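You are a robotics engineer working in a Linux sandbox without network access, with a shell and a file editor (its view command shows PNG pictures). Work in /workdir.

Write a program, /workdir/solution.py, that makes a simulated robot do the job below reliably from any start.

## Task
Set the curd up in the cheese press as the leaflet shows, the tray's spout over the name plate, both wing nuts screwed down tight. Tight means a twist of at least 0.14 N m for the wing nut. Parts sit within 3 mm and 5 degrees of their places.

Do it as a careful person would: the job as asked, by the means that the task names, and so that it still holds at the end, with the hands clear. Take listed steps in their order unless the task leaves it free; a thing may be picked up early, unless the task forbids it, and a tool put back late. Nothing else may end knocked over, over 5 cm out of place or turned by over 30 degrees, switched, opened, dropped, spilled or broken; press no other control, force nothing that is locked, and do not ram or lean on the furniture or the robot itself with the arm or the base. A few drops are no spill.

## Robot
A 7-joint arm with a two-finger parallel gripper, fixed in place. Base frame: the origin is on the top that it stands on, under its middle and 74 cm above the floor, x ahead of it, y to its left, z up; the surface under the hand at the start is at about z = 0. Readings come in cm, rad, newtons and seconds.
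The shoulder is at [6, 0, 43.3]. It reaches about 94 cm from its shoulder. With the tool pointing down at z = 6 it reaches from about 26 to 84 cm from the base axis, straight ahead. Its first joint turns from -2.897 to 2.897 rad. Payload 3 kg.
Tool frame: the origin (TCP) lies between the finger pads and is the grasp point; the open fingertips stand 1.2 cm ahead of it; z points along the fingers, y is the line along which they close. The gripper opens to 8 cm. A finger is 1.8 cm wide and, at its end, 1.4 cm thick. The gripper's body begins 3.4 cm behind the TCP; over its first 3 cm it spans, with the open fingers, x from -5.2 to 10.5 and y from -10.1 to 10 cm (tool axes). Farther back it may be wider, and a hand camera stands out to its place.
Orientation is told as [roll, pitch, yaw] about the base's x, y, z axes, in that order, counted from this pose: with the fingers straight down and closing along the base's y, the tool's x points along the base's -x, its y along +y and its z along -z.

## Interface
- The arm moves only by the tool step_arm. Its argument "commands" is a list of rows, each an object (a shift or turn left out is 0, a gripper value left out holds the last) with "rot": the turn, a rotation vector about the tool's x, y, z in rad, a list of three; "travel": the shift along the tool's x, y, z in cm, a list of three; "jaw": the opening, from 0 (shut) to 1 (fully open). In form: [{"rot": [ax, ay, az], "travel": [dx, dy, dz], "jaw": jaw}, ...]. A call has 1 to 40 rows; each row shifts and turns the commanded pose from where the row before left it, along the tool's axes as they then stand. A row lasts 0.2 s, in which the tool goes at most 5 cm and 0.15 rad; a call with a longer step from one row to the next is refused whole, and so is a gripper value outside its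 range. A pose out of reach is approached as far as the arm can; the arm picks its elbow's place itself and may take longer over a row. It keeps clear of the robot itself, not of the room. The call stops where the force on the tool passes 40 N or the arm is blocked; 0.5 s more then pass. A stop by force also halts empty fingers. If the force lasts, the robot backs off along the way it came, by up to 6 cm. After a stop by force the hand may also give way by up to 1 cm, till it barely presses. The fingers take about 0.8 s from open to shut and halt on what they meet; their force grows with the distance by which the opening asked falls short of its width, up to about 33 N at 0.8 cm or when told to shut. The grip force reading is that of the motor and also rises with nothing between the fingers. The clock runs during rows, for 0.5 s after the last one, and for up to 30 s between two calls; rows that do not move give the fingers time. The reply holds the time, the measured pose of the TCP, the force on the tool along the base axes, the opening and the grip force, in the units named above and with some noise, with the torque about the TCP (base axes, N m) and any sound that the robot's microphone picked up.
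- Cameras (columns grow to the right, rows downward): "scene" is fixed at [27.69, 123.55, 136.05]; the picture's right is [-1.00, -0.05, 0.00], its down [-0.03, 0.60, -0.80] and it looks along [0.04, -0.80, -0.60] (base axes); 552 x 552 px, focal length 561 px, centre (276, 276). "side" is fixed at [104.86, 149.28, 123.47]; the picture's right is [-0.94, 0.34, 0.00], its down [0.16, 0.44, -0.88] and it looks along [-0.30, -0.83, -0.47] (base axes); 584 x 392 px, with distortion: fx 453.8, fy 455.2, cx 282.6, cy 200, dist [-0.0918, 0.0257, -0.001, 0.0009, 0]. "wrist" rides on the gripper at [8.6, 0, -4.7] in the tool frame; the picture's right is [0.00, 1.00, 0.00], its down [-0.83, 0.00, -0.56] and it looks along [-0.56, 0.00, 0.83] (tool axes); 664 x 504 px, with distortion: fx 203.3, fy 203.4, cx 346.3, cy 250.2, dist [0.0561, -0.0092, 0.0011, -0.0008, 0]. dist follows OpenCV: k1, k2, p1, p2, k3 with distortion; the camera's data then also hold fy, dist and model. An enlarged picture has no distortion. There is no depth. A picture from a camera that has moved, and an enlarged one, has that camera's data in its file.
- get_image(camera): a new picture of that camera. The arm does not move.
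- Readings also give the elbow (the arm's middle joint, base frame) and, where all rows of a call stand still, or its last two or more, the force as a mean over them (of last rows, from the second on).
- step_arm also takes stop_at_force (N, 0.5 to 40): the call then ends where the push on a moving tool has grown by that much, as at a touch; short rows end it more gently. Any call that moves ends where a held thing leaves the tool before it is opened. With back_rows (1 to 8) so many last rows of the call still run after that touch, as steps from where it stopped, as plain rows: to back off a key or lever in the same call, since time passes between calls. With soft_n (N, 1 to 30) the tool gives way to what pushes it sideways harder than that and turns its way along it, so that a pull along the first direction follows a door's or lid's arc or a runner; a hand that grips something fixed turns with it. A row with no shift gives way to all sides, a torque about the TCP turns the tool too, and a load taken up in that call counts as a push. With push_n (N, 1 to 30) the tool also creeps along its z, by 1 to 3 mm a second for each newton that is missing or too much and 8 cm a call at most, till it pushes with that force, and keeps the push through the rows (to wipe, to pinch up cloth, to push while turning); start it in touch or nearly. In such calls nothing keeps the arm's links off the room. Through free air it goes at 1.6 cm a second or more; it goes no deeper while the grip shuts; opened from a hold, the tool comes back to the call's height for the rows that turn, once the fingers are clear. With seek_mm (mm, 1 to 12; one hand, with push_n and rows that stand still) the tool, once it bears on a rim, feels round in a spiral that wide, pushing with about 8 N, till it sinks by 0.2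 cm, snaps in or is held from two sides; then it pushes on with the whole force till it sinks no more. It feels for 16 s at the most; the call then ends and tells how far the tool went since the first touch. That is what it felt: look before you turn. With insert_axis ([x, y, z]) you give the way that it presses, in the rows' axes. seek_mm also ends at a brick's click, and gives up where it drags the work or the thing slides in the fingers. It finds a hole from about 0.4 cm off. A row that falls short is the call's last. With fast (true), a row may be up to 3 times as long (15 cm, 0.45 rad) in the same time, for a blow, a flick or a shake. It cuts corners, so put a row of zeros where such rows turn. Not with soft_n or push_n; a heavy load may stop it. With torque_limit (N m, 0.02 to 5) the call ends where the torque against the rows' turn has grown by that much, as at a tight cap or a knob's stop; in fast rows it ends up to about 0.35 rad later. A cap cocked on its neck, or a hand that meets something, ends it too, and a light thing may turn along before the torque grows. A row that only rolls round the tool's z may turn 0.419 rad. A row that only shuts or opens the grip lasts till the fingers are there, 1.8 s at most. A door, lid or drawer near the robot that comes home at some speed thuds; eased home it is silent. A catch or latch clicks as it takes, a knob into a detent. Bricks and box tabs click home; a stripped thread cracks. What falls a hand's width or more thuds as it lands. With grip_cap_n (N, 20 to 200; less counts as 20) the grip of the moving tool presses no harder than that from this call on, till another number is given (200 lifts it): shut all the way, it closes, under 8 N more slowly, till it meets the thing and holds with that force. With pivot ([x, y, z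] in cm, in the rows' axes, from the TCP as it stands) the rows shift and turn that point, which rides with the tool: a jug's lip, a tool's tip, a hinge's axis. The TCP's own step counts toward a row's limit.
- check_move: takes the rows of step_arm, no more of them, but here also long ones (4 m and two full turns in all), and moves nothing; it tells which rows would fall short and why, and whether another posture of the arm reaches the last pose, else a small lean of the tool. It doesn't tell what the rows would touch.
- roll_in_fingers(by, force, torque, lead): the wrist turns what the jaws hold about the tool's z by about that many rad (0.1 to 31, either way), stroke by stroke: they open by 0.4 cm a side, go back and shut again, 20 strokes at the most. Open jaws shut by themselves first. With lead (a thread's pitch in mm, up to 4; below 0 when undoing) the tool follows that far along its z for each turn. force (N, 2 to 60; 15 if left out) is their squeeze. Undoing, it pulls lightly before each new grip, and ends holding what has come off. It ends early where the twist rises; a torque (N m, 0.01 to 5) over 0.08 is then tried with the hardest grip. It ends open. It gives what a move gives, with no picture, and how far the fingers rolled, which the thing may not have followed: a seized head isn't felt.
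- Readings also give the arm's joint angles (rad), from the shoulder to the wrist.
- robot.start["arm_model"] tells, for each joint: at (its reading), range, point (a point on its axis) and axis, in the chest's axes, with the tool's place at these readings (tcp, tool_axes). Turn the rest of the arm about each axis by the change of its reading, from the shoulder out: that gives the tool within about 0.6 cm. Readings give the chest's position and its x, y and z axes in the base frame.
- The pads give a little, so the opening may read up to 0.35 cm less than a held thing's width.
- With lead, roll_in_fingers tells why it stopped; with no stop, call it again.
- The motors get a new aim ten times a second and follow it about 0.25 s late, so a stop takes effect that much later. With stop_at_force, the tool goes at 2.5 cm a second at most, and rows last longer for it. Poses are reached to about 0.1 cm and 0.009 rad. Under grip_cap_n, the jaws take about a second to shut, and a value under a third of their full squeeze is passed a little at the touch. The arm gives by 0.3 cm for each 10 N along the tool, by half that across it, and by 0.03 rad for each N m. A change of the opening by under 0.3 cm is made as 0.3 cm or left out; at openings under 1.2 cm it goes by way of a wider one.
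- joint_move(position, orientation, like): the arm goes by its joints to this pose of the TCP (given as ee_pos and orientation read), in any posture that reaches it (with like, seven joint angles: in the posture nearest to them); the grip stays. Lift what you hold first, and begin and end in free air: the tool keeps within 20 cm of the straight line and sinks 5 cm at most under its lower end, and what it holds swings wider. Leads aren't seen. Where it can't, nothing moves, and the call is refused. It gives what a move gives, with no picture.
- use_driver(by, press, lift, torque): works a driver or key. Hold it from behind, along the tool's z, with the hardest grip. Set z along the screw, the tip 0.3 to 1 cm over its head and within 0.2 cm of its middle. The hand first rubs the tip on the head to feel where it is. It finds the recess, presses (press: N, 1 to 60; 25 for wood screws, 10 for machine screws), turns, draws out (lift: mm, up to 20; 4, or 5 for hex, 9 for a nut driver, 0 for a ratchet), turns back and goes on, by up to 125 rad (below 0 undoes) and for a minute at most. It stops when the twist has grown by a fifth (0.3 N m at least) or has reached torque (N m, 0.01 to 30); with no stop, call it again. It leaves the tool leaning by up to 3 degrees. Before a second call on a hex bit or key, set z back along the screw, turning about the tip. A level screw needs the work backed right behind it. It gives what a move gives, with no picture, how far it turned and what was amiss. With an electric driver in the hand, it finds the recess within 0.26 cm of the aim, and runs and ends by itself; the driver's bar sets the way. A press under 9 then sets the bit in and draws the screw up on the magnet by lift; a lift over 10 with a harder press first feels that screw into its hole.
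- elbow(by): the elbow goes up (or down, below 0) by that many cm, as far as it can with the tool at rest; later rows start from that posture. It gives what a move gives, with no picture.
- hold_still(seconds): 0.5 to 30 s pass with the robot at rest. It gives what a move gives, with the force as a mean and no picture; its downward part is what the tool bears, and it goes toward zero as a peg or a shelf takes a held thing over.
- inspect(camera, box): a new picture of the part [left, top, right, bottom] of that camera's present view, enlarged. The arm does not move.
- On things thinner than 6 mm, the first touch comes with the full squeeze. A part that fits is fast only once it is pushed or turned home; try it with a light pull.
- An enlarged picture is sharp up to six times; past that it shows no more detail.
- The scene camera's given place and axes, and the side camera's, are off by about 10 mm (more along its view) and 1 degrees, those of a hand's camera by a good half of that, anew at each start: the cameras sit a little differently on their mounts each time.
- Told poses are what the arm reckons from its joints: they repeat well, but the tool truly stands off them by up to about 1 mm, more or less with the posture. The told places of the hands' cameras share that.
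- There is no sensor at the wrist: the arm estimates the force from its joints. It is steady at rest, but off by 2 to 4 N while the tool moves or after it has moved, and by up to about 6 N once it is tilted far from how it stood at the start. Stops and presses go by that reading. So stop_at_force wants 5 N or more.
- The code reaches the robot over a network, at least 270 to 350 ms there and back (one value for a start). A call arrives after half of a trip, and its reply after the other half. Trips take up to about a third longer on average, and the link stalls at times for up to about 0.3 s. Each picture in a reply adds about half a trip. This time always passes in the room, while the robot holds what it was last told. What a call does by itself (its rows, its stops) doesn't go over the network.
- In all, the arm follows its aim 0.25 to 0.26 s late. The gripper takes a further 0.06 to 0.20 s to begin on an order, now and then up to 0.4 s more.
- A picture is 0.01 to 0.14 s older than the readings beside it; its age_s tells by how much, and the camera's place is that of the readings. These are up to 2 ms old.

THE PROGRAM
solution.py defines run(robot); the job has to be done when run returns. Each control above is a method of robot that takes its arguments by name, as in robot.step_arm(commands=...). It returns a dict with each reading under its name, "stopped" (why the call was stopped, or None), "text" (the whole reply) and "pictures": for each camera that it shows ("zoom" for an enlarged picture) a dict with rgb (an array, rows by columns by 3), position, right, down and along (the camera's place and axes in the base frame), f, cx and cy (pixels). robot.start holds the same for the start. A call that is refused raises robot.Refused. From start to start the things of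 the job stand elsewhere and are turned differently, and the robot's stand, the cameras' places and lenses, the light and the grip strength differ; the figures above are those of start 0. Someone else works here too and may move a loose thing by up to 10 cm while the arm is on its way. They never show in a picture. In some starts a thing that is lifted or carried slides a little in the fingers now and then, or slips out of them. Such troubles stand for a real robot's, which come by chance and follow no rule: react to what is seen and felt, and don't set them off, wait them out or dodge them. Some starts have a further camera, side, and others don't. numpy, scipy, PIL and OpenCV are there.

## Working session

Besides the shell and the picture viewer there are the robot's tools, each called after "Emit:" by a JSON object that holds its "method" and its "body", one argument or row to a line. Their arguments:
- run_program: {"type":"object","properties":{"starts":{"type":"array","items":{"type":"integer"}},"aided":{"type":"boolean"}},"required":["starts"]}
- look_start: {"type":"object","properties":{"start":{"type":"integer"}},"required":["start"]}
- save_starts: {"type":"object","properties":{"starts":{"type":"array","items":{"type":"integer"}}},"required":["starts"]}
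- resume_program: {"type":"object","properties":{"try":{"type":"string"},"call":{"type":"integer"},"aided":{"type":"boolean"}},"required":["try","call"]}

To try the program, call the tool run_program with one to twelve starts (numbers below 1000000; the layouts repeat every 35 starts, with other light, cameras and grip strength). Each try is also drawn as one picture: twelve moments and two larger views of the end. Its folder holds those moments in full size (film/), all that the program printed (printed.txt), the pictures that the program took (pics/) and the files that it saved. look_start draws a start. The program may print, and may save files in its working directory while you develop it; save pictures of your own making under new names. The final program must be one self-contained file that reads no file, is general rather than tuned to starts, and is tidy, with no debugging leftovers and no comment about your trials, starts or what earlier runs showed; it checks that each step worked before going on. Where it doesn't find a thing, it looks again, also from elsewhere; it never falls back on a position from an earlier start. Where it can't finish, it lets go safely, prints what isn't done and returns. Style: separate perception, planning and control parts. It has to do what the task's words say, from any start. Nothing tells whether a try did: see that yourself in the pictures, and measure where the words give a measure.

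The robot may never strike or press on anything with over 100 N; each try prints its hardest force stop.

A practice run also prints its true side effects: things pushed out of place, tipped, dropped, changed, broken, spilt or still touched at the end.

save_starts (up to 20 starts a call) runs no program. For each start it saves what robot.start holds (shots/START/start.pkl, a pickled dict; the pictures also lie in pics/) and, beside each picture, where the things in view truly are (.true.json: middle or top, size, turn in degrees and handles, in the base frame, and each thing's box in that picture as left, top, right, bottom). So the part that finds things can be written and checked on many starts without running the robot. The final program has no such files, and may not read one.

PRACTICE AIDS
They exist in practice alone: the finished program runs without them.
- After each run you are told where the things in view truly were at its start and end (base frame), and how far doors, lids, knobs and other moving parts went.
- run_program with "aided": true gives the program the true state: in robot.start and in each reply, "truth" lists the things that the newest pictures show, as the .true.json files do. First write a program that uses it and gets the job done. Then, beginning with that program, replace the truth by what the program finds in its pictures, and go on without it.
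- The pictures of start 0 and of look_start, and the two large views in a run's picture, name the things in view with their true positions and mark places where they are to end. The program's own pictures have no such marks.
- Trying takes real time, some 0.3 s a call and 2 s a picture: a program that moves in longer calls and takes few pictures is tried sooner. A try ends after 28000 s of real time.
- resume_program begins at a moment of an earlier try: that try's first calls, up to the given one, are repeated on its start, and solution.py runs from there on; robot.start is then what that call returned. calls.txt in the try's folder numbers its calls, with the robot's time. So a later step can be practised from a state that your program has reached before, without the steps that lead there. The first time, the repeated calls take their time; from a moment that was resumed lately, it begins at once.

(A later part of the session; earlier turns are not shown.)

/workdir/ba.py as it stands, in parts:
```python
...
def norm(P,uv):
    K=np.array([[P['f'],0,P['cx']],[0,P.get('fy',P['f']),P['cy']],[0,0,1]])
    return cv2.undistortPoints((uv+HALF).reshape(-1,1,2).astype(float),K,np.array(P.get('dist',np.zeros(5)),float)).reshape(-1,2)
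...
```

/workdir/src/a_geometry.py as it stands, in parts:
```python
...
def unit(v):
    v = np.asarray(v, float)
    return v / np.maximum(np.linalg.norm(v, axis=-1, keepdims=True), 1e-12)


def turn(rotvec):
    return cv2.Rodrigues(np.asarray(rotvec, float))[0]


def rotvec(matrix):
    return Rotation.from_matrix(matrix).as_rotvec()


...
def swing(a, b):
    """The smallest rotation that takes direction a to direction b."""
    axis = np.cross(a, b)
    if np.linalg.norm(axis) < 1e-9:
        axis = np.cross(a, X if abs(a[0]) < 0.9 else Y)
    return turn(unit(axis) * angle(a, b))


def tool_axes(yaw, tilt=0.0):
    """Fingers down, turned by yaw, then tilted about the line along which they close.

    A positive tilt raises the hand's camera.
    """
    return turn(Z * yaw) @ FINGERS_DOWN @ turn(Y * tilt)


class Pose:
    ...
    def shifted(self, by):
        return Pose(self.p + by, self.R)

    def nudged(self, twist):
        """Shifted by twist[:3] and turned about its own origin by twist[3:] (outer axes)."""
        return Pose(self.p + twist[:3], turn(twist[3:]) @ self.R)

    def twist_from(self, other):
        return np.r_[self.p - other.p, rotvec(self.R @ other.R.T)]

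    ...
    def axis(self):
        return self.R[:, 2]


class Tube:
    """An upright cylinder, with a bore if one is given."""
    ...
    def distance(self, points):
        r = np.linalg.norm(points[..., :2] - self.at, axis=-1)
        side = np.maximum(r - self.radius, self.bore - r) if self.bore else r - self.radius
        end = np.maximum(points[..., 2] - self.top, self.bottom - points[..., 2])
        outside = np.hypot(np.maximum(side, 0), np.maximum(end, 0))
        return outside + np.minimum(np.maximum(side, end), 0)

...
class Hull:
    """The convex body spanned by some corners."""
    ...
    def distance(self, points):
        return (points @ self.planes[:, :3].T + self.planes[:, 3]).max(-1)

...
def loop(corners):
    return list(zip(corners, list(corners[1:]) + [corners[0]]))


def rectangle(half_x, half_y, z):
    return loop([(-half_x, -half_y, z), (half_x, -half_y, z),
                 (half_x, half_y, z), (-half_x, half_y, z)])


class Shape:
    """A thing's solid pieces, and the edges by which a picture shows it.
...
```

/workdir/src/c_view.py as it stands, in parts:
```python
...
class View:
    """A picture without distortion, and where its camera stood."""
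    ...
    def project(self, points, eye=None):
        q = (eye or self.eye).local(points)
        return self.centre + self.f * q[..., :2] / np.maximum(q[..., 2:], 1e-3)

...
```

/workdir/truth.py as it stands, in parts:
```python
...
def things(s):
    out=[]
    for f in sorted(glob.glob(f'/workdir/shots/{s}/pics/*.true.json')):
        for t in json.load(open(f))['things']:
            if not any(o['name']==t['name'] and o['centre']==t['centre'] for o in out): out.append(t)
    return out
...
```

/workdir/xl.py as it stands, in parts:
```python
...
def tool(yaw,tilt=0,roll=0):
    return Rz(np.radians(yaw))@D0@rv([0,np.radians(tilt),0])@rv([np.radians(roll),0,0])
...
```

View /tmp/a.png

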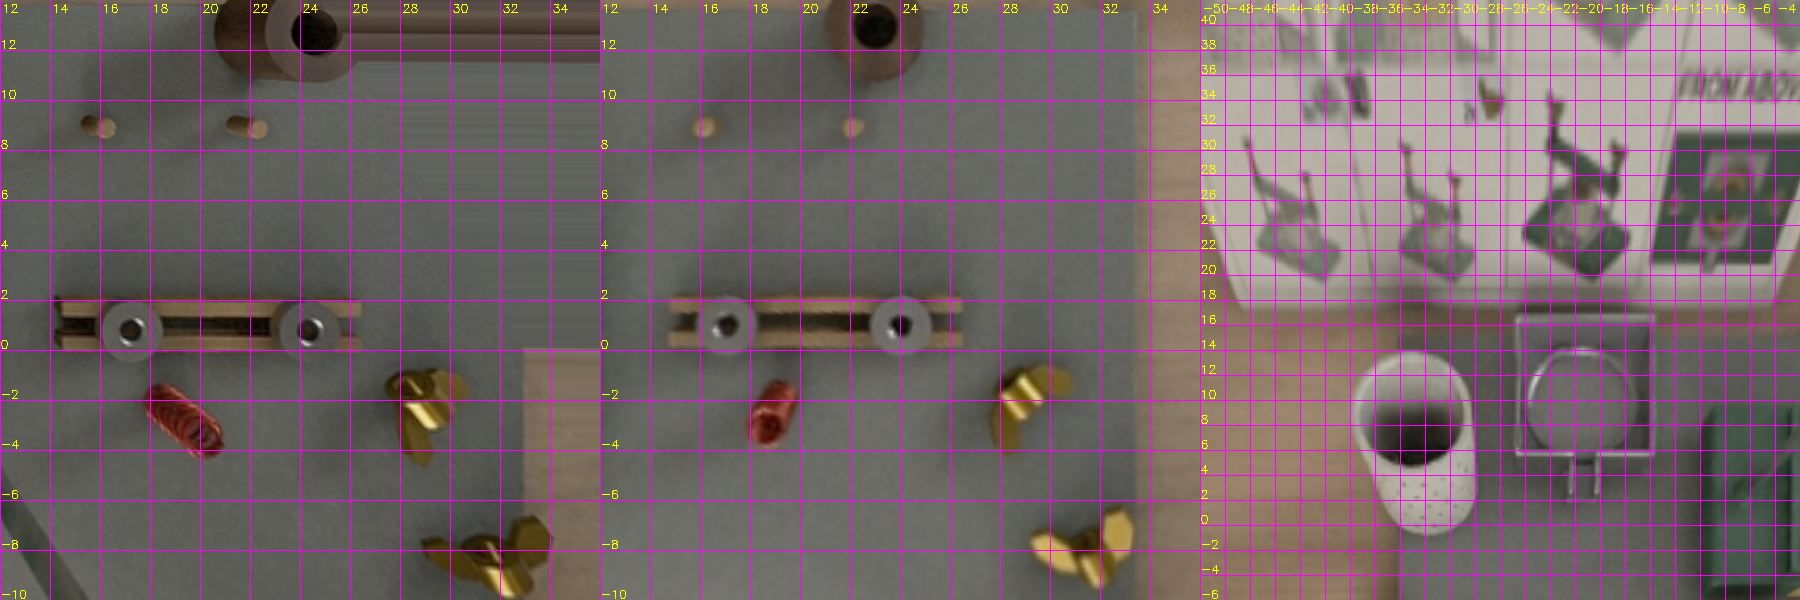

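```bash
cd /workdir; cat > src/b_shapes.py <<'EOF'

# ======================================================================================
# The shapes of the things. A part's origin is the middle of its underside, z its axis.
# The press's origin is on the table under its middle, x toward a post, the name plate
# at -y.
# ======================================================================================

SIDES = (-1, 1)
BOARD_TOP, BED_TOP, RAIL_TOP = 1.2, 3.6, 2.0
POST_X, POST_RADIUS, POST_TOP, THREAD_FOOT = 8.5, 0.395, 18.3, 15.4
THREAD_PITCH_MM = 1.25


def round_part(radius, height, bore=0.0, mouth=0.0, step=0.1):
    rings = [(r, z, 0, 0) for r in (radius, mouth) if r for z in (0, height)]
    return Shape([Tube(radius, 0, height, bore)], rings=rings,
                 walls=[(radius, 0, height, 0, 0)], step=step)


def tray_shape():
    out, inner, high, gap, lip, end, low = 5.0, 4.72, 2.2, 0.9, 1.15, 7.4, 1.3
    solids = [box((-out, out), (-out, out), (0, 0.3)), box((-out, out), (inner, out), (0, high)),
              Tube(4.2, 0, 0.6, 3.8), box((-lip, lip), (-end, -out), (0, 0.3))]
    lines = [((-lip, -end, 0.3), (lip, -end, 0.3))]
    for s in SIDES:
        solids += [box((s * inner, s * out), (-out, out), (0, high)),
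                   box((s * gap, s * out), (-out, -inner), (0, high)),
                   box((s * gap, s * lip), (-end, -out), (0, low))]
        lines += [((s * w, -out, low), (s * w, -end, low)) for w in (gap, lip)]
        for w in (out, inner):
            lines += [((0, w, high), (s * w, w, high)), ((s * w, w, high), (s * w, -w, high)),
                      ((s * w, -w, high), (s * gap, -w, high))]
    return Shape(solids, lines, [(3.8, 0.6, 0, 0), (4.2, 0.6, 0, 0)], step=0.25)


def crossbar_shape():
    half, high, boss = 1.2, 1.4, 1.4
    solids = [box((-7.6, 7.6), (-half, half), (0.05, high - 0.05))]
    solids += [Tube(boss, 0, high, 0.46, (s * POST_X, 0)) for s in SIDES]
    lines = [((-7.6, s * half, z), (7.6, s * half, z)) for s in SIDES for z in (0.07, high - 0.07)]
    rings = [(r, z, s * POST_X, 0) for s in SIDES for r in (boss, 0.54) for z in (0, high)]
    return Shape(solids, lines, rings, [(boss, 0, high, s * POST_X, 0) for s in SIDES])


def wing_nut_shape():
    radius, high, half = 0.825, 1.2, 0.178
    wing = [(0.7, 0.2), (1.5, 0.5), (2.1, 1.4), (2.0, 2.1), (1.3, 2.1), (0.7, 1.25)]
    solids, lines = [Tube(radius, 0, high, 0.42)], []
    for s in SIDES:
        solids.append(Hull([(s * x, t * half, z) for x, z in wing for t in SIDES]))
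        lines += [((s * a[0], t * half, a[1]), (s * b[0], t * half, b[1]))
                  for a, b in zip(wing, wing[1:]) for t in SIDES]
        lines += [((s * x, -half, z), (s * x, half, z)) for x, z in wing[1:5]]
    rings = [(r, z, 0, 0) for r in (radius, 0.48) for z in (0, high)]
    return Shape(solids, lines, rings, [(radius, 0, high, 0, 0)], step=0.08)


def press_shape():
    out, inner, rim = 5.7, 5.07, 4.11
    solids = [box((-11, 11), (-6.5, 6.5), (BOARD_TOP, BED_TOP - 0.1))]
    for s in SIDES:
        solids += [box((-out, out), (s * inner, s * out), (BED_TOP - 0.1, rim - 0.1)),
                   box((s * inner, s * out), (-out, out), (BED_TOP - 0.1, rim - 0.1)),
                   Tube(POST_RADIUS, BED_TOP, POST_TOP - 0.1, at=(s * POST_X, 0)),
                   Tube(0.95, BED_TOP, BED_TOP + 0.8, at=(s * POST_X, 0))]
    lines = (rectangle(out, out, rim) + rectangle(5.27, 5.27, rim) + rectangle(out, out, BED_TOP)
             + rectangle(inner, inner, BED_TOP) + rectangle(10.92, 6.42, BED_TOP - 0.08))
    walls = [(POST_RADIUS, BED_TOP + 1.2, POST_TOP - 0.2, s * POST_X, 0) for s in SIDES]
    rings = [(POST_RADIUS, THREAD_FOOT, s * POST_X, 0) for s in SIDES]
    return Shape(solids, lines, rings, walls, step=0.3)


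def board_shape():
    solids = [box((-34, 34), (-18, 14), (0, BOARD_TOP)),
              box((14.5, 26.5), (0, 2), (BOARD_TOP, RAIL_TOP))]
    solids += [Tube(0.36, BOARD_TOP, 2.5, at=(x, 9)) for x in (16, 22)]
    corners = [(-33.95, -17.95), (33.95, -17.95), (33.95, 13.95), (-33.95, 13.95)]
    return Shape(solids, loop([(x, y, BOARD_TOP) for x, y in corners]), step=1.0)


def leaflet_shape():
    """A card that leans back from its foot, the middle of which is the origin."""
    face = [(-21, 0, 0), (21, 0, 0), (21, 9.6, 26.5), (-21, 9.6, 26.5)]
    return Shape([Hull(face + [(-21, 19.3, 0), (21, 19.3, 0)])], loop(face), step=1.0)


TRAY = tray_shape()
CURD = Shape([Tube(2.9, 0.3, 4.5), Tube(2.6, 0, 4.8)], walls=[(2.9, 0.3, 4.5, 0, 0)],
             rings=[(2.9, 0.3, 0, 0), (2.9, 4.5, 0, 0), (2.59, 4.8, 0, 0)])
MOULD = round_part(3.695, 6.6, bore=3.22, mouth=3.35, step=0.25)
FOLLOWER = Shape([Tube(3.08, 0.17, 1.0), Tube(2.9, 0, 1.0), Tube(0.8, 1.0, 3.1)],
                 rings=[(3.08, 0.17, 0, 0), (3.08, 1.0, 0, 0), (0.8, 1.0, 0, 0), (0.6, 3.2, 0, 0)],
                 walls=[(3.08, 0.17, 1.0, 0, 0), (0.8, 1.0, 3.0, 0, 0)], step=0.15)
BLOCK = round_part(1.895, 2.8, bore=0.86, mouth=0.93)
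CROSSBAR = crossbar_shape()
SPRING = round_part(0.8, 2.8, step=0.08)
WASHER = round_part(1.2, 0.5, bore=0.44, mouth=0.53, step=0.08)
WING_NUT = wing_nut_shape()
PRESS = press_shape()
POST_TIP = Shape([Tube(POST_RADIUS, -4.5, -0.13)], rings=[(0.27, 0, 0, 0)],
                 walls=[(POST_RADIUS, -4.5, -0.2, 0, 0)], step=0.06)
BOARD = board_shape()
LEAFLET = leaflet_shape()
TABLE = Shape([box((-300, 300), (-300, 300), (-5, 0))])
ROBOT_STAND = Shape([box((-24, 20), (-20, 20), (6, 10.3)), Tube(11, 10, 50, at=(3, 0))])

FINGERTIP_Z = 1.2


def finger_solids(opening):
    solids = []
    for s in SIDES:
        y = s * opening / 2
        pad = [(x, y + s * d, z) for d in (0, 1.4) for w, z in ((0.89, -0.47), (0.89, 0.95),
                                                                 (0.65, FINGERTIP_Z))
               for x in (-w, w)]
        shank = [(x, y + s * d, z) for w, ds, z in ((0.89, (0.8, 1.4), -0.45),
                                                    (1.05, (1.9, 2.6), -2.3))
                 for x in (-w, w) for d in ds]
        root = box((-1.05, 1.05), (y + s * 1.2, y + s * 2.6), (-3.5, -2.3))
        solids += [Hull(pad), Hull(shank), root]
    return solids


def hand_solids():
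    lens = Pose([8.85, 0, -6.35], turn(Y * -34 * DEG))
    return [Hull([(x, y, z) for w, z in ((1.9, -3.4), (2.4, -10.5))
                  for x in (-w, w) for y in (-10.2, 10.2)]),
            box((-5.25, -2.0), (-1.75, 1.75), (-8.1, -4.4)),
            Hull(lens(list(itertools.product((-1.25, 1.25), repeat=3)))),
            Hull([(x, y, z + d) for x, z in ((2.5, -10), (8, -7))
                  for y in (-0.6, 0.6) for d in (-0.7, 0.7)]),
            Tube(3.3, -10.5, -8.8), Tube(4.6, -27, -10.3),
            box((-2.5, 2.5), (-10, 10), (-15.5, -10.5))]

EOF
cat > kin_test.py <<'EOF'
import pickle
d=pickle.load(open('shots/0/start.pkl','rb'))
import numpy as np
m=d['arm_model']
p=np.array(m['point']); print(np.linalg.norm(np.diff(p,axis=0),axis=1))
for s in range(0,35,3):
    d=pickle.load(open(f'shots/{s}/start.pkl','rb')); print(d['joint angles'],d['elbow'],d['ee_pos'],d['arm_model']['point'][0])
EOF
python3 kin_test.py
```

```text
[ 0.         31.60039715  8.24709646 39.27193655  0.         13.85665544]
[0.562, -0.056, -0.606, 2.52, -0.052, 0.67, -0.002] [12.71, -1.31, 75.2] [51.72, -1.81, 29.47] [6.0, 0.0, 0.0]
[1.648, 0.003, -0.003, 2.33, 0.002, 0.806, 1.644] [5.41, 8.28, 74.91] [2.26, 50.53, 33.63] [6.0, 0.0, 0.0]
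[1.274, -0.002, 0.005, 2.513, 0.0, 0.632, 1.279] [8.29, 7.8, 74.91] [19.29, 44.34, 28.07] [6.0, 0.0, 0.0]
[0.84, 0.106, 0.003, 2.342, 0.0, 0.693, 0.845] [13.7, 8.59, 73.79] [40.07, 38.29, 28.82] [6.0, 0.0, 0.0]
[0.436, 0.052, 0.024, 2.354, -0.002, 0.735, 0.461] [14.9, 4.39, 74.38] [51.21, 22.55, 30.73] [6.0, 0.0, 0.0]
[0.714, -0.068, 0.047, 2.587, 0.007, 0.625, 0.757] [10.29, 4.3, 75.41] [37.88, 30.34, 28.37] [6.0, 0.0, 0.0]
[0.131, -0.073, 0.047, 2.637, 0.007, 0.578, 0.173] [11.79, 1.2, 75.4] [47.89, 7.58, 27.06] [6.0, 0.0, 0.0]
[0.354, -0.298, 0.021, 2.627, 0.009, 0.812, 0.368] [4.61, -0.29, 75.9] [44.11, 15.0, 34.79] [6.0, 0.0, 0.0]
[0.354, 0.016, 0.007, 2.454, 0.0, 0.672, 0.361] [14.2, 3.1, 74.81] [50.73, 16.97, 29.09] [6.0, 0.0, 0.0]
[0.201, -0.241, 0.033, 2.576, 0.01, 0.806, 0.227] [6.4, 0.39, 76.01] [47.55, 9.9, 34.62] [6.0, 0.0, 0.0]
[0.923, -0.194, 0.059, 2.489, 0.016, 0.845, 0.972] [6.8, 1.9, 75.89] [31.0, 37.47, 35.88] [6.0, 0.0, 0.0]
[0.513, -0.152, -0.677, 2.608, -0.154, 0.658, -0.035] [9.9, -3.68, 75.51] [48.6, -6.3, 29.43] [6.0, 0.0, 0.0]
```

```bash
cd /workdir; cat > src/e_arm.py <<'EOF'

# ======================================================================================
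# Planning: what the arm reaches, what it would touch, and which way it goes
# ======================================================================================

FLANGE_BACK, WRIST_OFFSET = 20.7, 8.8
WRIST_SPAN = (27.0, 69.0)


def spin(axes, angles):
    """Rotation matrices about one axis for many angles."""
    k = np.cross(np.eye(3), axes)
    return (np.eye(3) + np.sin(angles)[:, None, None] * k
            + (1 - np.cos(angles))[:, None, None] * (k @ k))


class Kinematics:
    def __init__(self, start):
        model = start["arm_model"]
        chest = Pose(start["chest position"], np.array(start["chest axes"]).T)
        self.zero = np.array(model["at"])
        self.low, self.high = np.array(model["range"]).T
        self.points = chest(model["point"])
        self.axes = unit(np.array(model["axis"]) @ chest.R.T)
        self.tool = chest @ Pose(model["tcp"], np.array(model["tool_axes"]).T)
        self.shoulder = self.points[0]

    def forward(self, joints):
        """For rows of joint angles: joint points, joint axes, tool places and tool axes."""
        R, t = np.tile(np.eye(3), (len(joints), 1, 1)), np.zeros((len(joints), 3))
        points, axes = [], []
        for i, (point, axis) in enumerate(zip(self.points, self.axes)):
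            points.append(R @ point + t)
            axes.append(R @ axis)
            R = R @ spin(axis, joints[:, i] - self.zero[i])
            t = points[-1] - R @ point
        return np.stack(points, 1), np.stack(axes, 1), R @ self.tool.p + t, R @ self.tool.R

    def polar(self, pose):
        """A tool pose as azimuth, radius, height, roll and two angles of lean."""
        x, y = pose.p[:2] - self.shoulder[:2]
        azimuth = np.arctan2(y, x)
        relative = turn(-Z * azimuth) @ pose.R @ FINGERS_DOWN
        lean = swing(Z, relative[:, 2])
        roll = (rotvec(lean.T @ relative)[2] + 135 * DEG) % (2 * np.pi) - 135 * DEG
        return np.r_[azimuth, np.hypot(x, y), pose.p[2], roll, rotvec(lean)[:2]]

    def from_polar(self, polar):
        azimuth, radius, height, roll = polar[:4]
        radial = turn(Z * azimuth)
        return Pose(np.r_[self.shoulder[:2] + radius * radial[:2, 0], height],
                    radial @ turn(np.r_[polar[4:], 0]) @ turn(Z * roll) @ FINGERS_DOWN)

    def wrist_span(self, pose):
        """How far from the shoulder the wrist stands, with the elbow up."""
        flange = pose.p - FLANGE_BACK * pose.axis - self.shoulder
        inward = -unit(np.r_[flange[:2], 0]) - 0.3 * Z * (pose.axis[:2] @ unit(flange[:2]))
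        return np.linalg.norm(flange + WRIST_OFFSET * unit(inward - pose.axis * (inward @ pose.axis)))

    def within_span(self, pose, least, most):
        """The pose, moved toward or away from the shoulder till the arm reaches it."""
        outward = unit(np.r_[pose.p[:2] - self.shoulder[:2], 0])
        for _ in range(60):
            span = self.wrist_span(pose)
            if least <= span <= most:
                break
            pose = pose.shifted(outward * (0.4 if span < least else -0.4))
        return pose

    def solve(self, poses):
        """Joint angles with the elbow as high as the limits allow, and each one's strain.

        The strain is 0 for an easy pose, about 1 for an awkward one, infinite out of reach.
        """
        places, frames = np.array([p.p for p in poses]), np.array([p.R for p in poses])
        polar = np.array([self.polar(p) for p in poses])
        joints = np.tile([0, 0.3, 0, 2.1, 0, 0.75, 0], (len(poses), 1))
        joints[:, 0], joints[:, 6] = polar[:, 0], -polar[:, 3]
        scale = np.r_[np.ones(3), np.full(3, 25.0)]
        for step in range(30):
            joints = np.clip(joints, self.low + 0.03, self.high - 0.03)
            points, axes, tcp, R = self.forward(joints)
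            miss = scale * np.c_[places - tcp, rotvec(frames @ R.transpose(0, 2, 1))]
            J = (scale * np.concatenate([np.cross(axes, tcp[:, None] - points), axes], 2))
            inverse = J @ np.linalg.inv(J.transpose(0, 2, 1) @ J + 2.0 * np.eye(6))
            wish = self._crowding(joints) * -1.5
            wish[:, 2] -= 0.3 * joints[:, 2]
            wish *= step < 22
            change = wish + np.einsum("nij,nj->ni", inverse, miss - np.einsum("nij,ni->nj", J, wish))
            joints = joints + change / np.maximum(1, np.abs(change).max(1, keepdims=True) / 0.4)
        strain = (np.abs(joints[:, 2] * np.sin(joints[:, 1])) + 0.3 * np.abs(joints[:, 2])
                  + 6 * (self._crowding(joints) ** 2).sum(1)
                  + 3 * np.maximum(joints[:, 3] - 2.8, 0) + 2 * np.maximum(1.0 - joints[:, 3], 0))
        strain[(np.linalg.norm(miss, axis=1) > 0.15) | (joints[:, 3] < 0.68)] = np.inf
        return joints, strain

    def _crowding(self, joints):
        crowding = (np.maximum(joints - (self.high - 0.45), 0)
                    + np.minimum(joints - (self.low + 0.45), 0))
        crowding[:, 3] = 0
        return crowding

    def link_balls(self, joints):
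        """Centres of balls, LINK_RADIUS wide, that cover the forearm and wrist."""
        points, axes, _, _ = self.forward(joints)
        elbow, wrist, side = points[:, 3], points[:, 5], axes[:, 5]
        balls = [wrist + s * (elbow - wrist) + d * side
                 for s in (0, 0.15, 0.3, 0.5, 0.75, 1) for d in (0, 6.5 * (s < 0.6))]
        return np.stack(balls, 1)


LINK_RADIUS = 6.2


def surface_points(solids, spacing):
    points = []
    for solid in solids:
        hull = ConvexHull(solid.corners)
        for a, b, c in hull.points[hull.simplices]:
            n = int(np.ceil(max(np.linalg.norm(e) for e in (b - a, c - b, a - c)) / spacing))
            i, j = np.triu_indices(n + 1)
            points.append(a + np.outer(i / n, b - a) + np.outer(1 - j / n, c - a))
    points = np.vstack(points)
    return points[np.unique((points / spacing).round(), axis=0, return_index=True)[1]]


class Hand:
    """Points on the gripper, for measuring how near it comes to things."""

    def __init__(self):
        self.body = surface_points(hand_solids(), 1.1)
        self.body = np.vstack([self.body] + [s.corners for s in hand_solids()])
        finger = finger_solids(0.0)[3:]
        self.finger = np.vstack([surface_points(finger, 0.45)] + [s.corners for s in finger])

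    def fingers(self, opening):
        right = self.finger + Y * opening / 2
        return np.vstack([right, right * (1, -1, 1)])


def clearance(points, bodies, enough=3.0):
    """The least distance from the points to the bodies, up to enough."""
    least = enough
    for body in bodies:
        local = body.pose.local(points)
        for solid in body.shape.solids:
            near = ((local > solid.corners.min(0) - least)
                    & (local < solid.corners.max(0) + least)).all(1)
            if near.any():
                least = min(least, solid.distance(local[near]).min())
    return least


def straight(start, end, step=1.0, turn_step=0.1):
    """Poses along the straight way from start (left out) to end."""
    twist = end.twist_from(start)
    count = int(np.ceil(max(np.linalg.norm(twist[:3]) / step,
                            np.linalg.norm(twist[3:]) / turn_step, 1e-6)))
    return [start.nudged(twist * (i + 1) / count) for i in range(count)]


def arched(kinematics, start, end, height, step=3.5, turn_step=0.12):
    """Poses that rise from start to a height, go round the shoulder and sink to end."""
    rise = start.shifted(Z * max(0.0, height - start.p[2]))
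    sink = end.shifted(Z * max(0.0, height - end.p[2]))
    a, b = kinematics.polar(rise), kinematics.polar(sink)
    count = int(np.ceil(max(np.linalg.norm((b - a)[:3] * (max(a[1], b[1]), 1, 1)) / step,
                            (abs((b - a)[[0, 3]].sum()) + np.linalg.norm((b - a)[4:])) / turn_step,
                            1e-6)))
    poses = (straight(start, rise, step)
             + [kinematics.from_polar(a + (b - a) * (i + 1) / count) for i in range(count)]
             + straight(sink, end, step))
    spans = kinematics.wrist_span(start), kinematics.wrist_span(end)
    limited = []
    for pose in poses[:-1]:
        room = [0.3 * np.linalg.norm(pose.p - p.p) for p in (start, end)]
        least = min(WRIST_SPAN[0], spans[0] + room[0], spans[1] + room[1])
        most = max(WRIST_SPAN[1], spans[0] - room[0], spans[1] - room[1])
        limited.append(kinematics.within_span(pose, least - 0.1, most + 0.1))
    return limited + [end]

EOF
cat > xl2.py <<'EOF'
import sys,pickle,glob,time
for f in sorted(glob.glob('/workdir/src/[a-e]_*.py')): exec(compile(open(f).read(),f,'exec'))
np.set_printoptions(precision=2,suppress=True,linewidth=200)
class XX:
    def __init__(s,robot):
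        s.r=robot; s.log=[]; s.upd(robot.start)
        s.k=Kinematics(robot.start if 'arm_model' in robot.start else pickle.load(open('/workdir/shots/0/start.pkl','rb')))
    def upd(s,r):
        s.last=r; s.T=Pose(r['ee_pos'],Rotation.from_euler('xyz',r['orientation']).as_matrix()@FINGERS_DOWN); return r
    def follow(s,poses,still=0,v=False,**k):
        rows=[]; a=s.T
        for p in poses:
            for b in straight(a,p,4.8,.145):
                rows.append(dict(rot=rotvec(a.R.T@b.R).tolist(),travel=a.local(b.p).tolist())); a=b
        rows+=[{}]*still
        for i in range(0,len(rows),40):
            r=s.upd(s.r.step_arm(commands=rows[i:i+40],**k))
            if r['stopped']: break
        print('go',a.p,'err',s.T.twist_from(a)*[1,1,1,100,100,100],(r['stopped'] or '')[:60],r['contact_force'],r['width'],'q',np.array(r['joint angles']))
        if v: print(r['text'])
        return r
    def line(s,T,step=4.5,**k): return s.follow(straight(s.T,T,step,.14),**k)
    def arch(s,T,h=30,**k):
        q,st=s.k.solve([T]); print('   plan',q[0],st, s.k.wrist_span(T)); return s.follow(arched(s.k,s.T,T,h),**k)
    def jaw(s,w,n=1,**k):
        r=s.upd(s.r.step_arm(commands=[dict(jaw=w/8.)]*n,**k)); print('jaw',w,r['width'],r['gripper_force'],r['contact_force'],r['stopped']); return r
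    def keep(s,r,name,tag):
        pic=r['pictures'][name]; s.log.append(dict(tag=tag,pic=pic,p=s.T.p,R=s.T.R,width=s.last.get('width'),truth=r.get('truth'),q=s.last['joint angles'])); return pic
    def img(s,tag,cam='wrist'): return s.keep(s.r.get_image(camera=cam),cam,tag)
    def zoom(s,tag,target,zoom=4,cam='wrist'):
        P=s.r.start['pictures'].get(cam) or pickle.load(open('/workdir/shots/0/start.pkl','rb'))['pictures'][cam]
        v=View(P,s.T if cam=='wrist' else None); u=v.project(np.array(target,float)); W,H=v.size
        w,h=W/zoom,H/zoom; l=np.clip(u[0]-w/2,0,W-w); t=np.clip(u[1]-h/2,0,H-h)
        return s.keep(s.r.inspect(camera=cam,box=[float(l),float(t),float(l+w),float(t+h)]),'zoom',tag)
    def save(s,name='log.pkl'): pickle.dump(s.log,open(name,'wb'))
EOF
cat > solution.py <<'EOF'
import sys; sys.path.insert(0,'/workdir')
from xl2 import *
def run(robot):
    x=XX(robot)
    B=Pose([49.85,1.77,0],turn(Z*-135*DEG))
    nut=B([26,-8.5,1.2]); R=tool_axes(45*DEG)
    x.jaw(4); x.arch(Pose(nut+[0,0,6],R),26); x.zoom('a',nut,5); x.line(Pose(nut+[0,0,6],R))
    x.line(Pose(nut+[0,0,1.45],R),stop_at_force=8); x.zoom('a',nut+[0,0,1],5)
    x.jaw(0); x.line(Pose(nut+[0,0,4],R),step=1); x.zoom('a',x.T.p,5)
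    post=B([8.5,0,18.3])
    x.arch(Pose(post+[0,0,2.5],R),24); x.line(Pose(post+[0,0,2.5],R),still=2); x.zoom('a',x.T.p-[0,0,1],5)
    x.line(Pose(post+[0,0,0.5],R),step=.15,stop_at_force=6,v=True); x.zoom('a',x.T.p-[0,0,1],5)
    x.jaw(4); x.zoom('a',x.T.p-[0,0,1],5)
    x.upd(robot.hold_still(seconds=2)); x.zoom('a',x.T.p-[0,0,1],5)
    for i in range(2):
        r=x.upd(robot.roll_in_fingers(by=31,force=20,torque=.18,lead=1.25)); print({k:v for k,v in r.items() if k in('time','ee_pos','width','fingers rolled','strokes','stopped','contact_force','ft_torque')},r['text'][-200:]); x.zoom('a',x.T.p-[0,0,1],5)
    x.save()
EOF
```

```text
(no output)
```

Emit:
{"method": "run_program", "body": {
  "starts": [0],
  "aided": true
}}

```text
start 0: the program ran to its end; ended at 157 s after 22 calls; force stops 0; side effects: none; picture: runs/007_start0/film.png
truly, at the start (base frame, cm): whey tray middle [68.8, 11.1, 2.3], turned -135.0 degrees; drained curd middle [76.2, 19.4, 3.6], turned -150.0 degrees; cheese mould middle [50.8, 20.9, 4.5], turned 159.0 degrees; follower disc middle [58.8, 37.9, 2.5], turned -91.0 degrees; pressure block middle [59.8, -13.0, 1.4], turned -163.0 degrees; press crossbar middle [37.5, 12.7, 1.9], turned -82.0 degrees; press spring middle [43.4, -12.7, 2.6], turned -99.0 degrees; thick washer middle [38.5, -11.0, 2.3], turned -135.0 degrees; press spring middle [44.0, -22.1, 2.6], turned -79.0 degrees; thick washer middle [33.6, -15.9, 2.3], turned -135.0 degrees; wing nut middle [22.3, -17.3, 2.1], turned 25.0 degrees; wing nut middle [25.5, -10.6, 2.3], turned -135.0 degrees; cheese press bed middle [49.9, 1.8, 9.7], turned -135.0 degrees; grey dairy board middle [48.4, 3.2, 1.3], turned -135.0 degrees; yellow t-shirt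 middle [57.5, -28.5, 3.2], its own corners (two of the hem, then the upper outer ends) [[53.0, -24.4, 0.2], [57.2, -27.8, 0.1], [52.8, -38.0, 0.1], [59.4, -19.4, 0.1]], the middle of its top edge [62.7, -35.0, 0.3], 19% lying open; cheese press leaflet middle [86.8, 2.8, 13.3], turned -135.0 degrees
truly, at the end (base frame, cm): whey tray middle [68.8, 11.1, 2.3], turned -135.0 degrees; drained curd middle [76.2, 19.4, 3.6], turned -150.0 degrees; cheese mould middle [50.8, 20.9, 4.5], turned 159.0 degrees; follower disc middle [58.8, 37.9, 2.5], turned -91.0 degrees; pressure block middle [59.8, -13.0, 1.4], turned -163.0 degrees; press crossbar middle [37.5, 12.7, 1.9], turned -82.0 degrees; press spring middle [43.4, -12.7, 2.6], turned -99.0 degrees; thick washer middle [38.5, -11.0, 2.3], turned -135.0 degrees; press spring middle [44.0, -22.1, 2.6], turned -79.0 degrees; thick washer middle [33.6, -15.9, 2.3], turned -135.0 degrees; wing nut middle [22.6, -17.2, 2.0], turned 25.0 degrees; wing nut middle [43.6, -4.1, 18.7], turned 51.0 degrees; cheese press bed middle [49.7, 1.8, 9.7], turned -136.0 degrees; grey dairy board middle [48.4, 3.2, 1.3], turned -135.0 degrees; yellow t-shirt middle [57.5, -28.5, 3.2], its own corners (two of the hem, then the upper outer ends) [[53.0, -24.4, 0.2], [57.2, -27.8, 0.1], [52.8, -38.0, 0.1], [59.4, -19.4, 0.1]], the middle of its top edge [62.7, -35.0, 0.3], 19% lying open; cheese press leaflet middle [86.8, 2.8, 13.3], turned -135.0 degrees
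 0.06  0.01 -0.03  0.   -0.28  0.06]  [0.3, -1.6, 0.4] 4.01 q [ 0.3   0.55 -0.39  2.78  2.22  0.25 -3.05]
go [ 25.45 -10.6    7.2 ] err [-0.02 -0.03  0.    0.28 -0.   -0.04]  [-0.6, -1.3, 0.4] 4.01 q [ 0.3   0.55 -0.39  2.78  2.21  0.25 -3.05]
go [ 25.45 -10.6    2.65] err [-0.06  0.04 -0.04  0.28  0.    0.16]  [-0.3, 0.3, -0.3] 4.01 q [ 0.34  0.75 -0.39  2.69  2.33  0.37 -3.1 ]
jaw 0 1.61 33.7 [-0.4, 0.4, -1.5] None
go [ 25.45 -10.6    5.2 ] err [ 0.02 -0.06  0.04  0.21 -0.21  0.06]  [0.5, -1.4, -0.8] 1.61 q [ 0.31  0.63 -0.39  2.74  2.27  0.3  -3.08]
   plan [-0.11  0.01 -0.    2.79 -0.    0.34 -0.9 ] [0.] 29.32242580191556
go [43.84 -4.24 20.8 ] err [ 0.11  0.07 -0.12 -0.21  0.5  -0.04]  [-0.6, -1.0, -0.1] 1.61 q [ 0.86  0.03 -0.96  2.78  0.06  0.35 -0.93]
go [43.84 -4.24 20.8 ] err [-0.02 -0.1  -0.02  0.    0.57 -0.04]  [-0.9, -0.9, -0.4] 1.61 q [ 0.86  0.02 -0.97  2.79  0.04  0.35 -0.92]
go [43.84 -4.24 18.8 ] err [ 0.04  0.11  0.89  0.28 -0.42 -0.04] stopped in row 10: the force on the tool changed by as much  [0.7, 3.1, -5.9] 1.51 q [ 0.84  0.08 -0.9   2.78  0.22  0.31 -1.05]
time: 23.6
ee_pos: [43.88, -4.13, 19.69]
orientation: [-0.001, -0.005, 0.785]
contact_force: [0.7, 3.1, -5.9]
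ft_torque: [0.24, -0.02, 0.06]
width: 1.51
gripper_force: 33.0
joint angles: [0.843, 0.082, -0.902, 2.782, 0.222, 0.311, -1.052]
elbow: [16.0, 1.41, 74.4]
joints allow a turn about the tool's z of: [3.84, -2.618]
chest position: [0.01, -0.0, 43.31]
chest axes: [[1.0, 0.0, -0.0001], [0.0, 1.0, 0.0], [0.0001, 0.0, 1.0]]
stopped in row 10: the force on the tool changed by as much as was asked; the commanded pose now lies on the row's line, as far along as the tool got
jaw 4 4.03 0.0 [-0.2, -1.0, 0.0] None
{'stopped': None, 'time': 94.1, 'ee_pos': [43.54, -4.05, 19.66], 'contact_force': [-1.6, 0.3, -0.1], 'ft_torque': [0.11, -0.26, 0.04], 'width': 4.54, 'fingers rolled': 16.057, 'strokes': 6} 229, -1.276, 2.756, 0.649, 0.396, 2.073]
elbow: [16.1, 7.12, 73.5]
chest position: [0.01, -0.0, 43.31]
chest axes: [[1.0, 0.0, 0.0], [0.0, 1.0, 0.0], [0.0, 0.0, 1.0]]
fingers rolled: 16.057
strokes: 6
{'stopped': None, 'time': 156.7, 'ee_pos': [43.45, -4.12, 19.61], 'contact_force': [-0.7, -0.1, -1.1], 'ft_torque': [0.05, 0.04, 0.0], 'width': 4.51, 'fingers rolled': 12.566, 'strokes': 5} 229, -1.272, 2.756, 0.644, 0.4, 2.072]
elbow: [16.22, 6.99, 73.48]
chest position: [0.01, -0.0, 43.31]
chest axes: [[1.0, 0.0, 0.0], [0.0, 1.0, 0.0], [0.0, 0.0, 1.0]]
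fingers rolled: 12.566
strokes: 5
```

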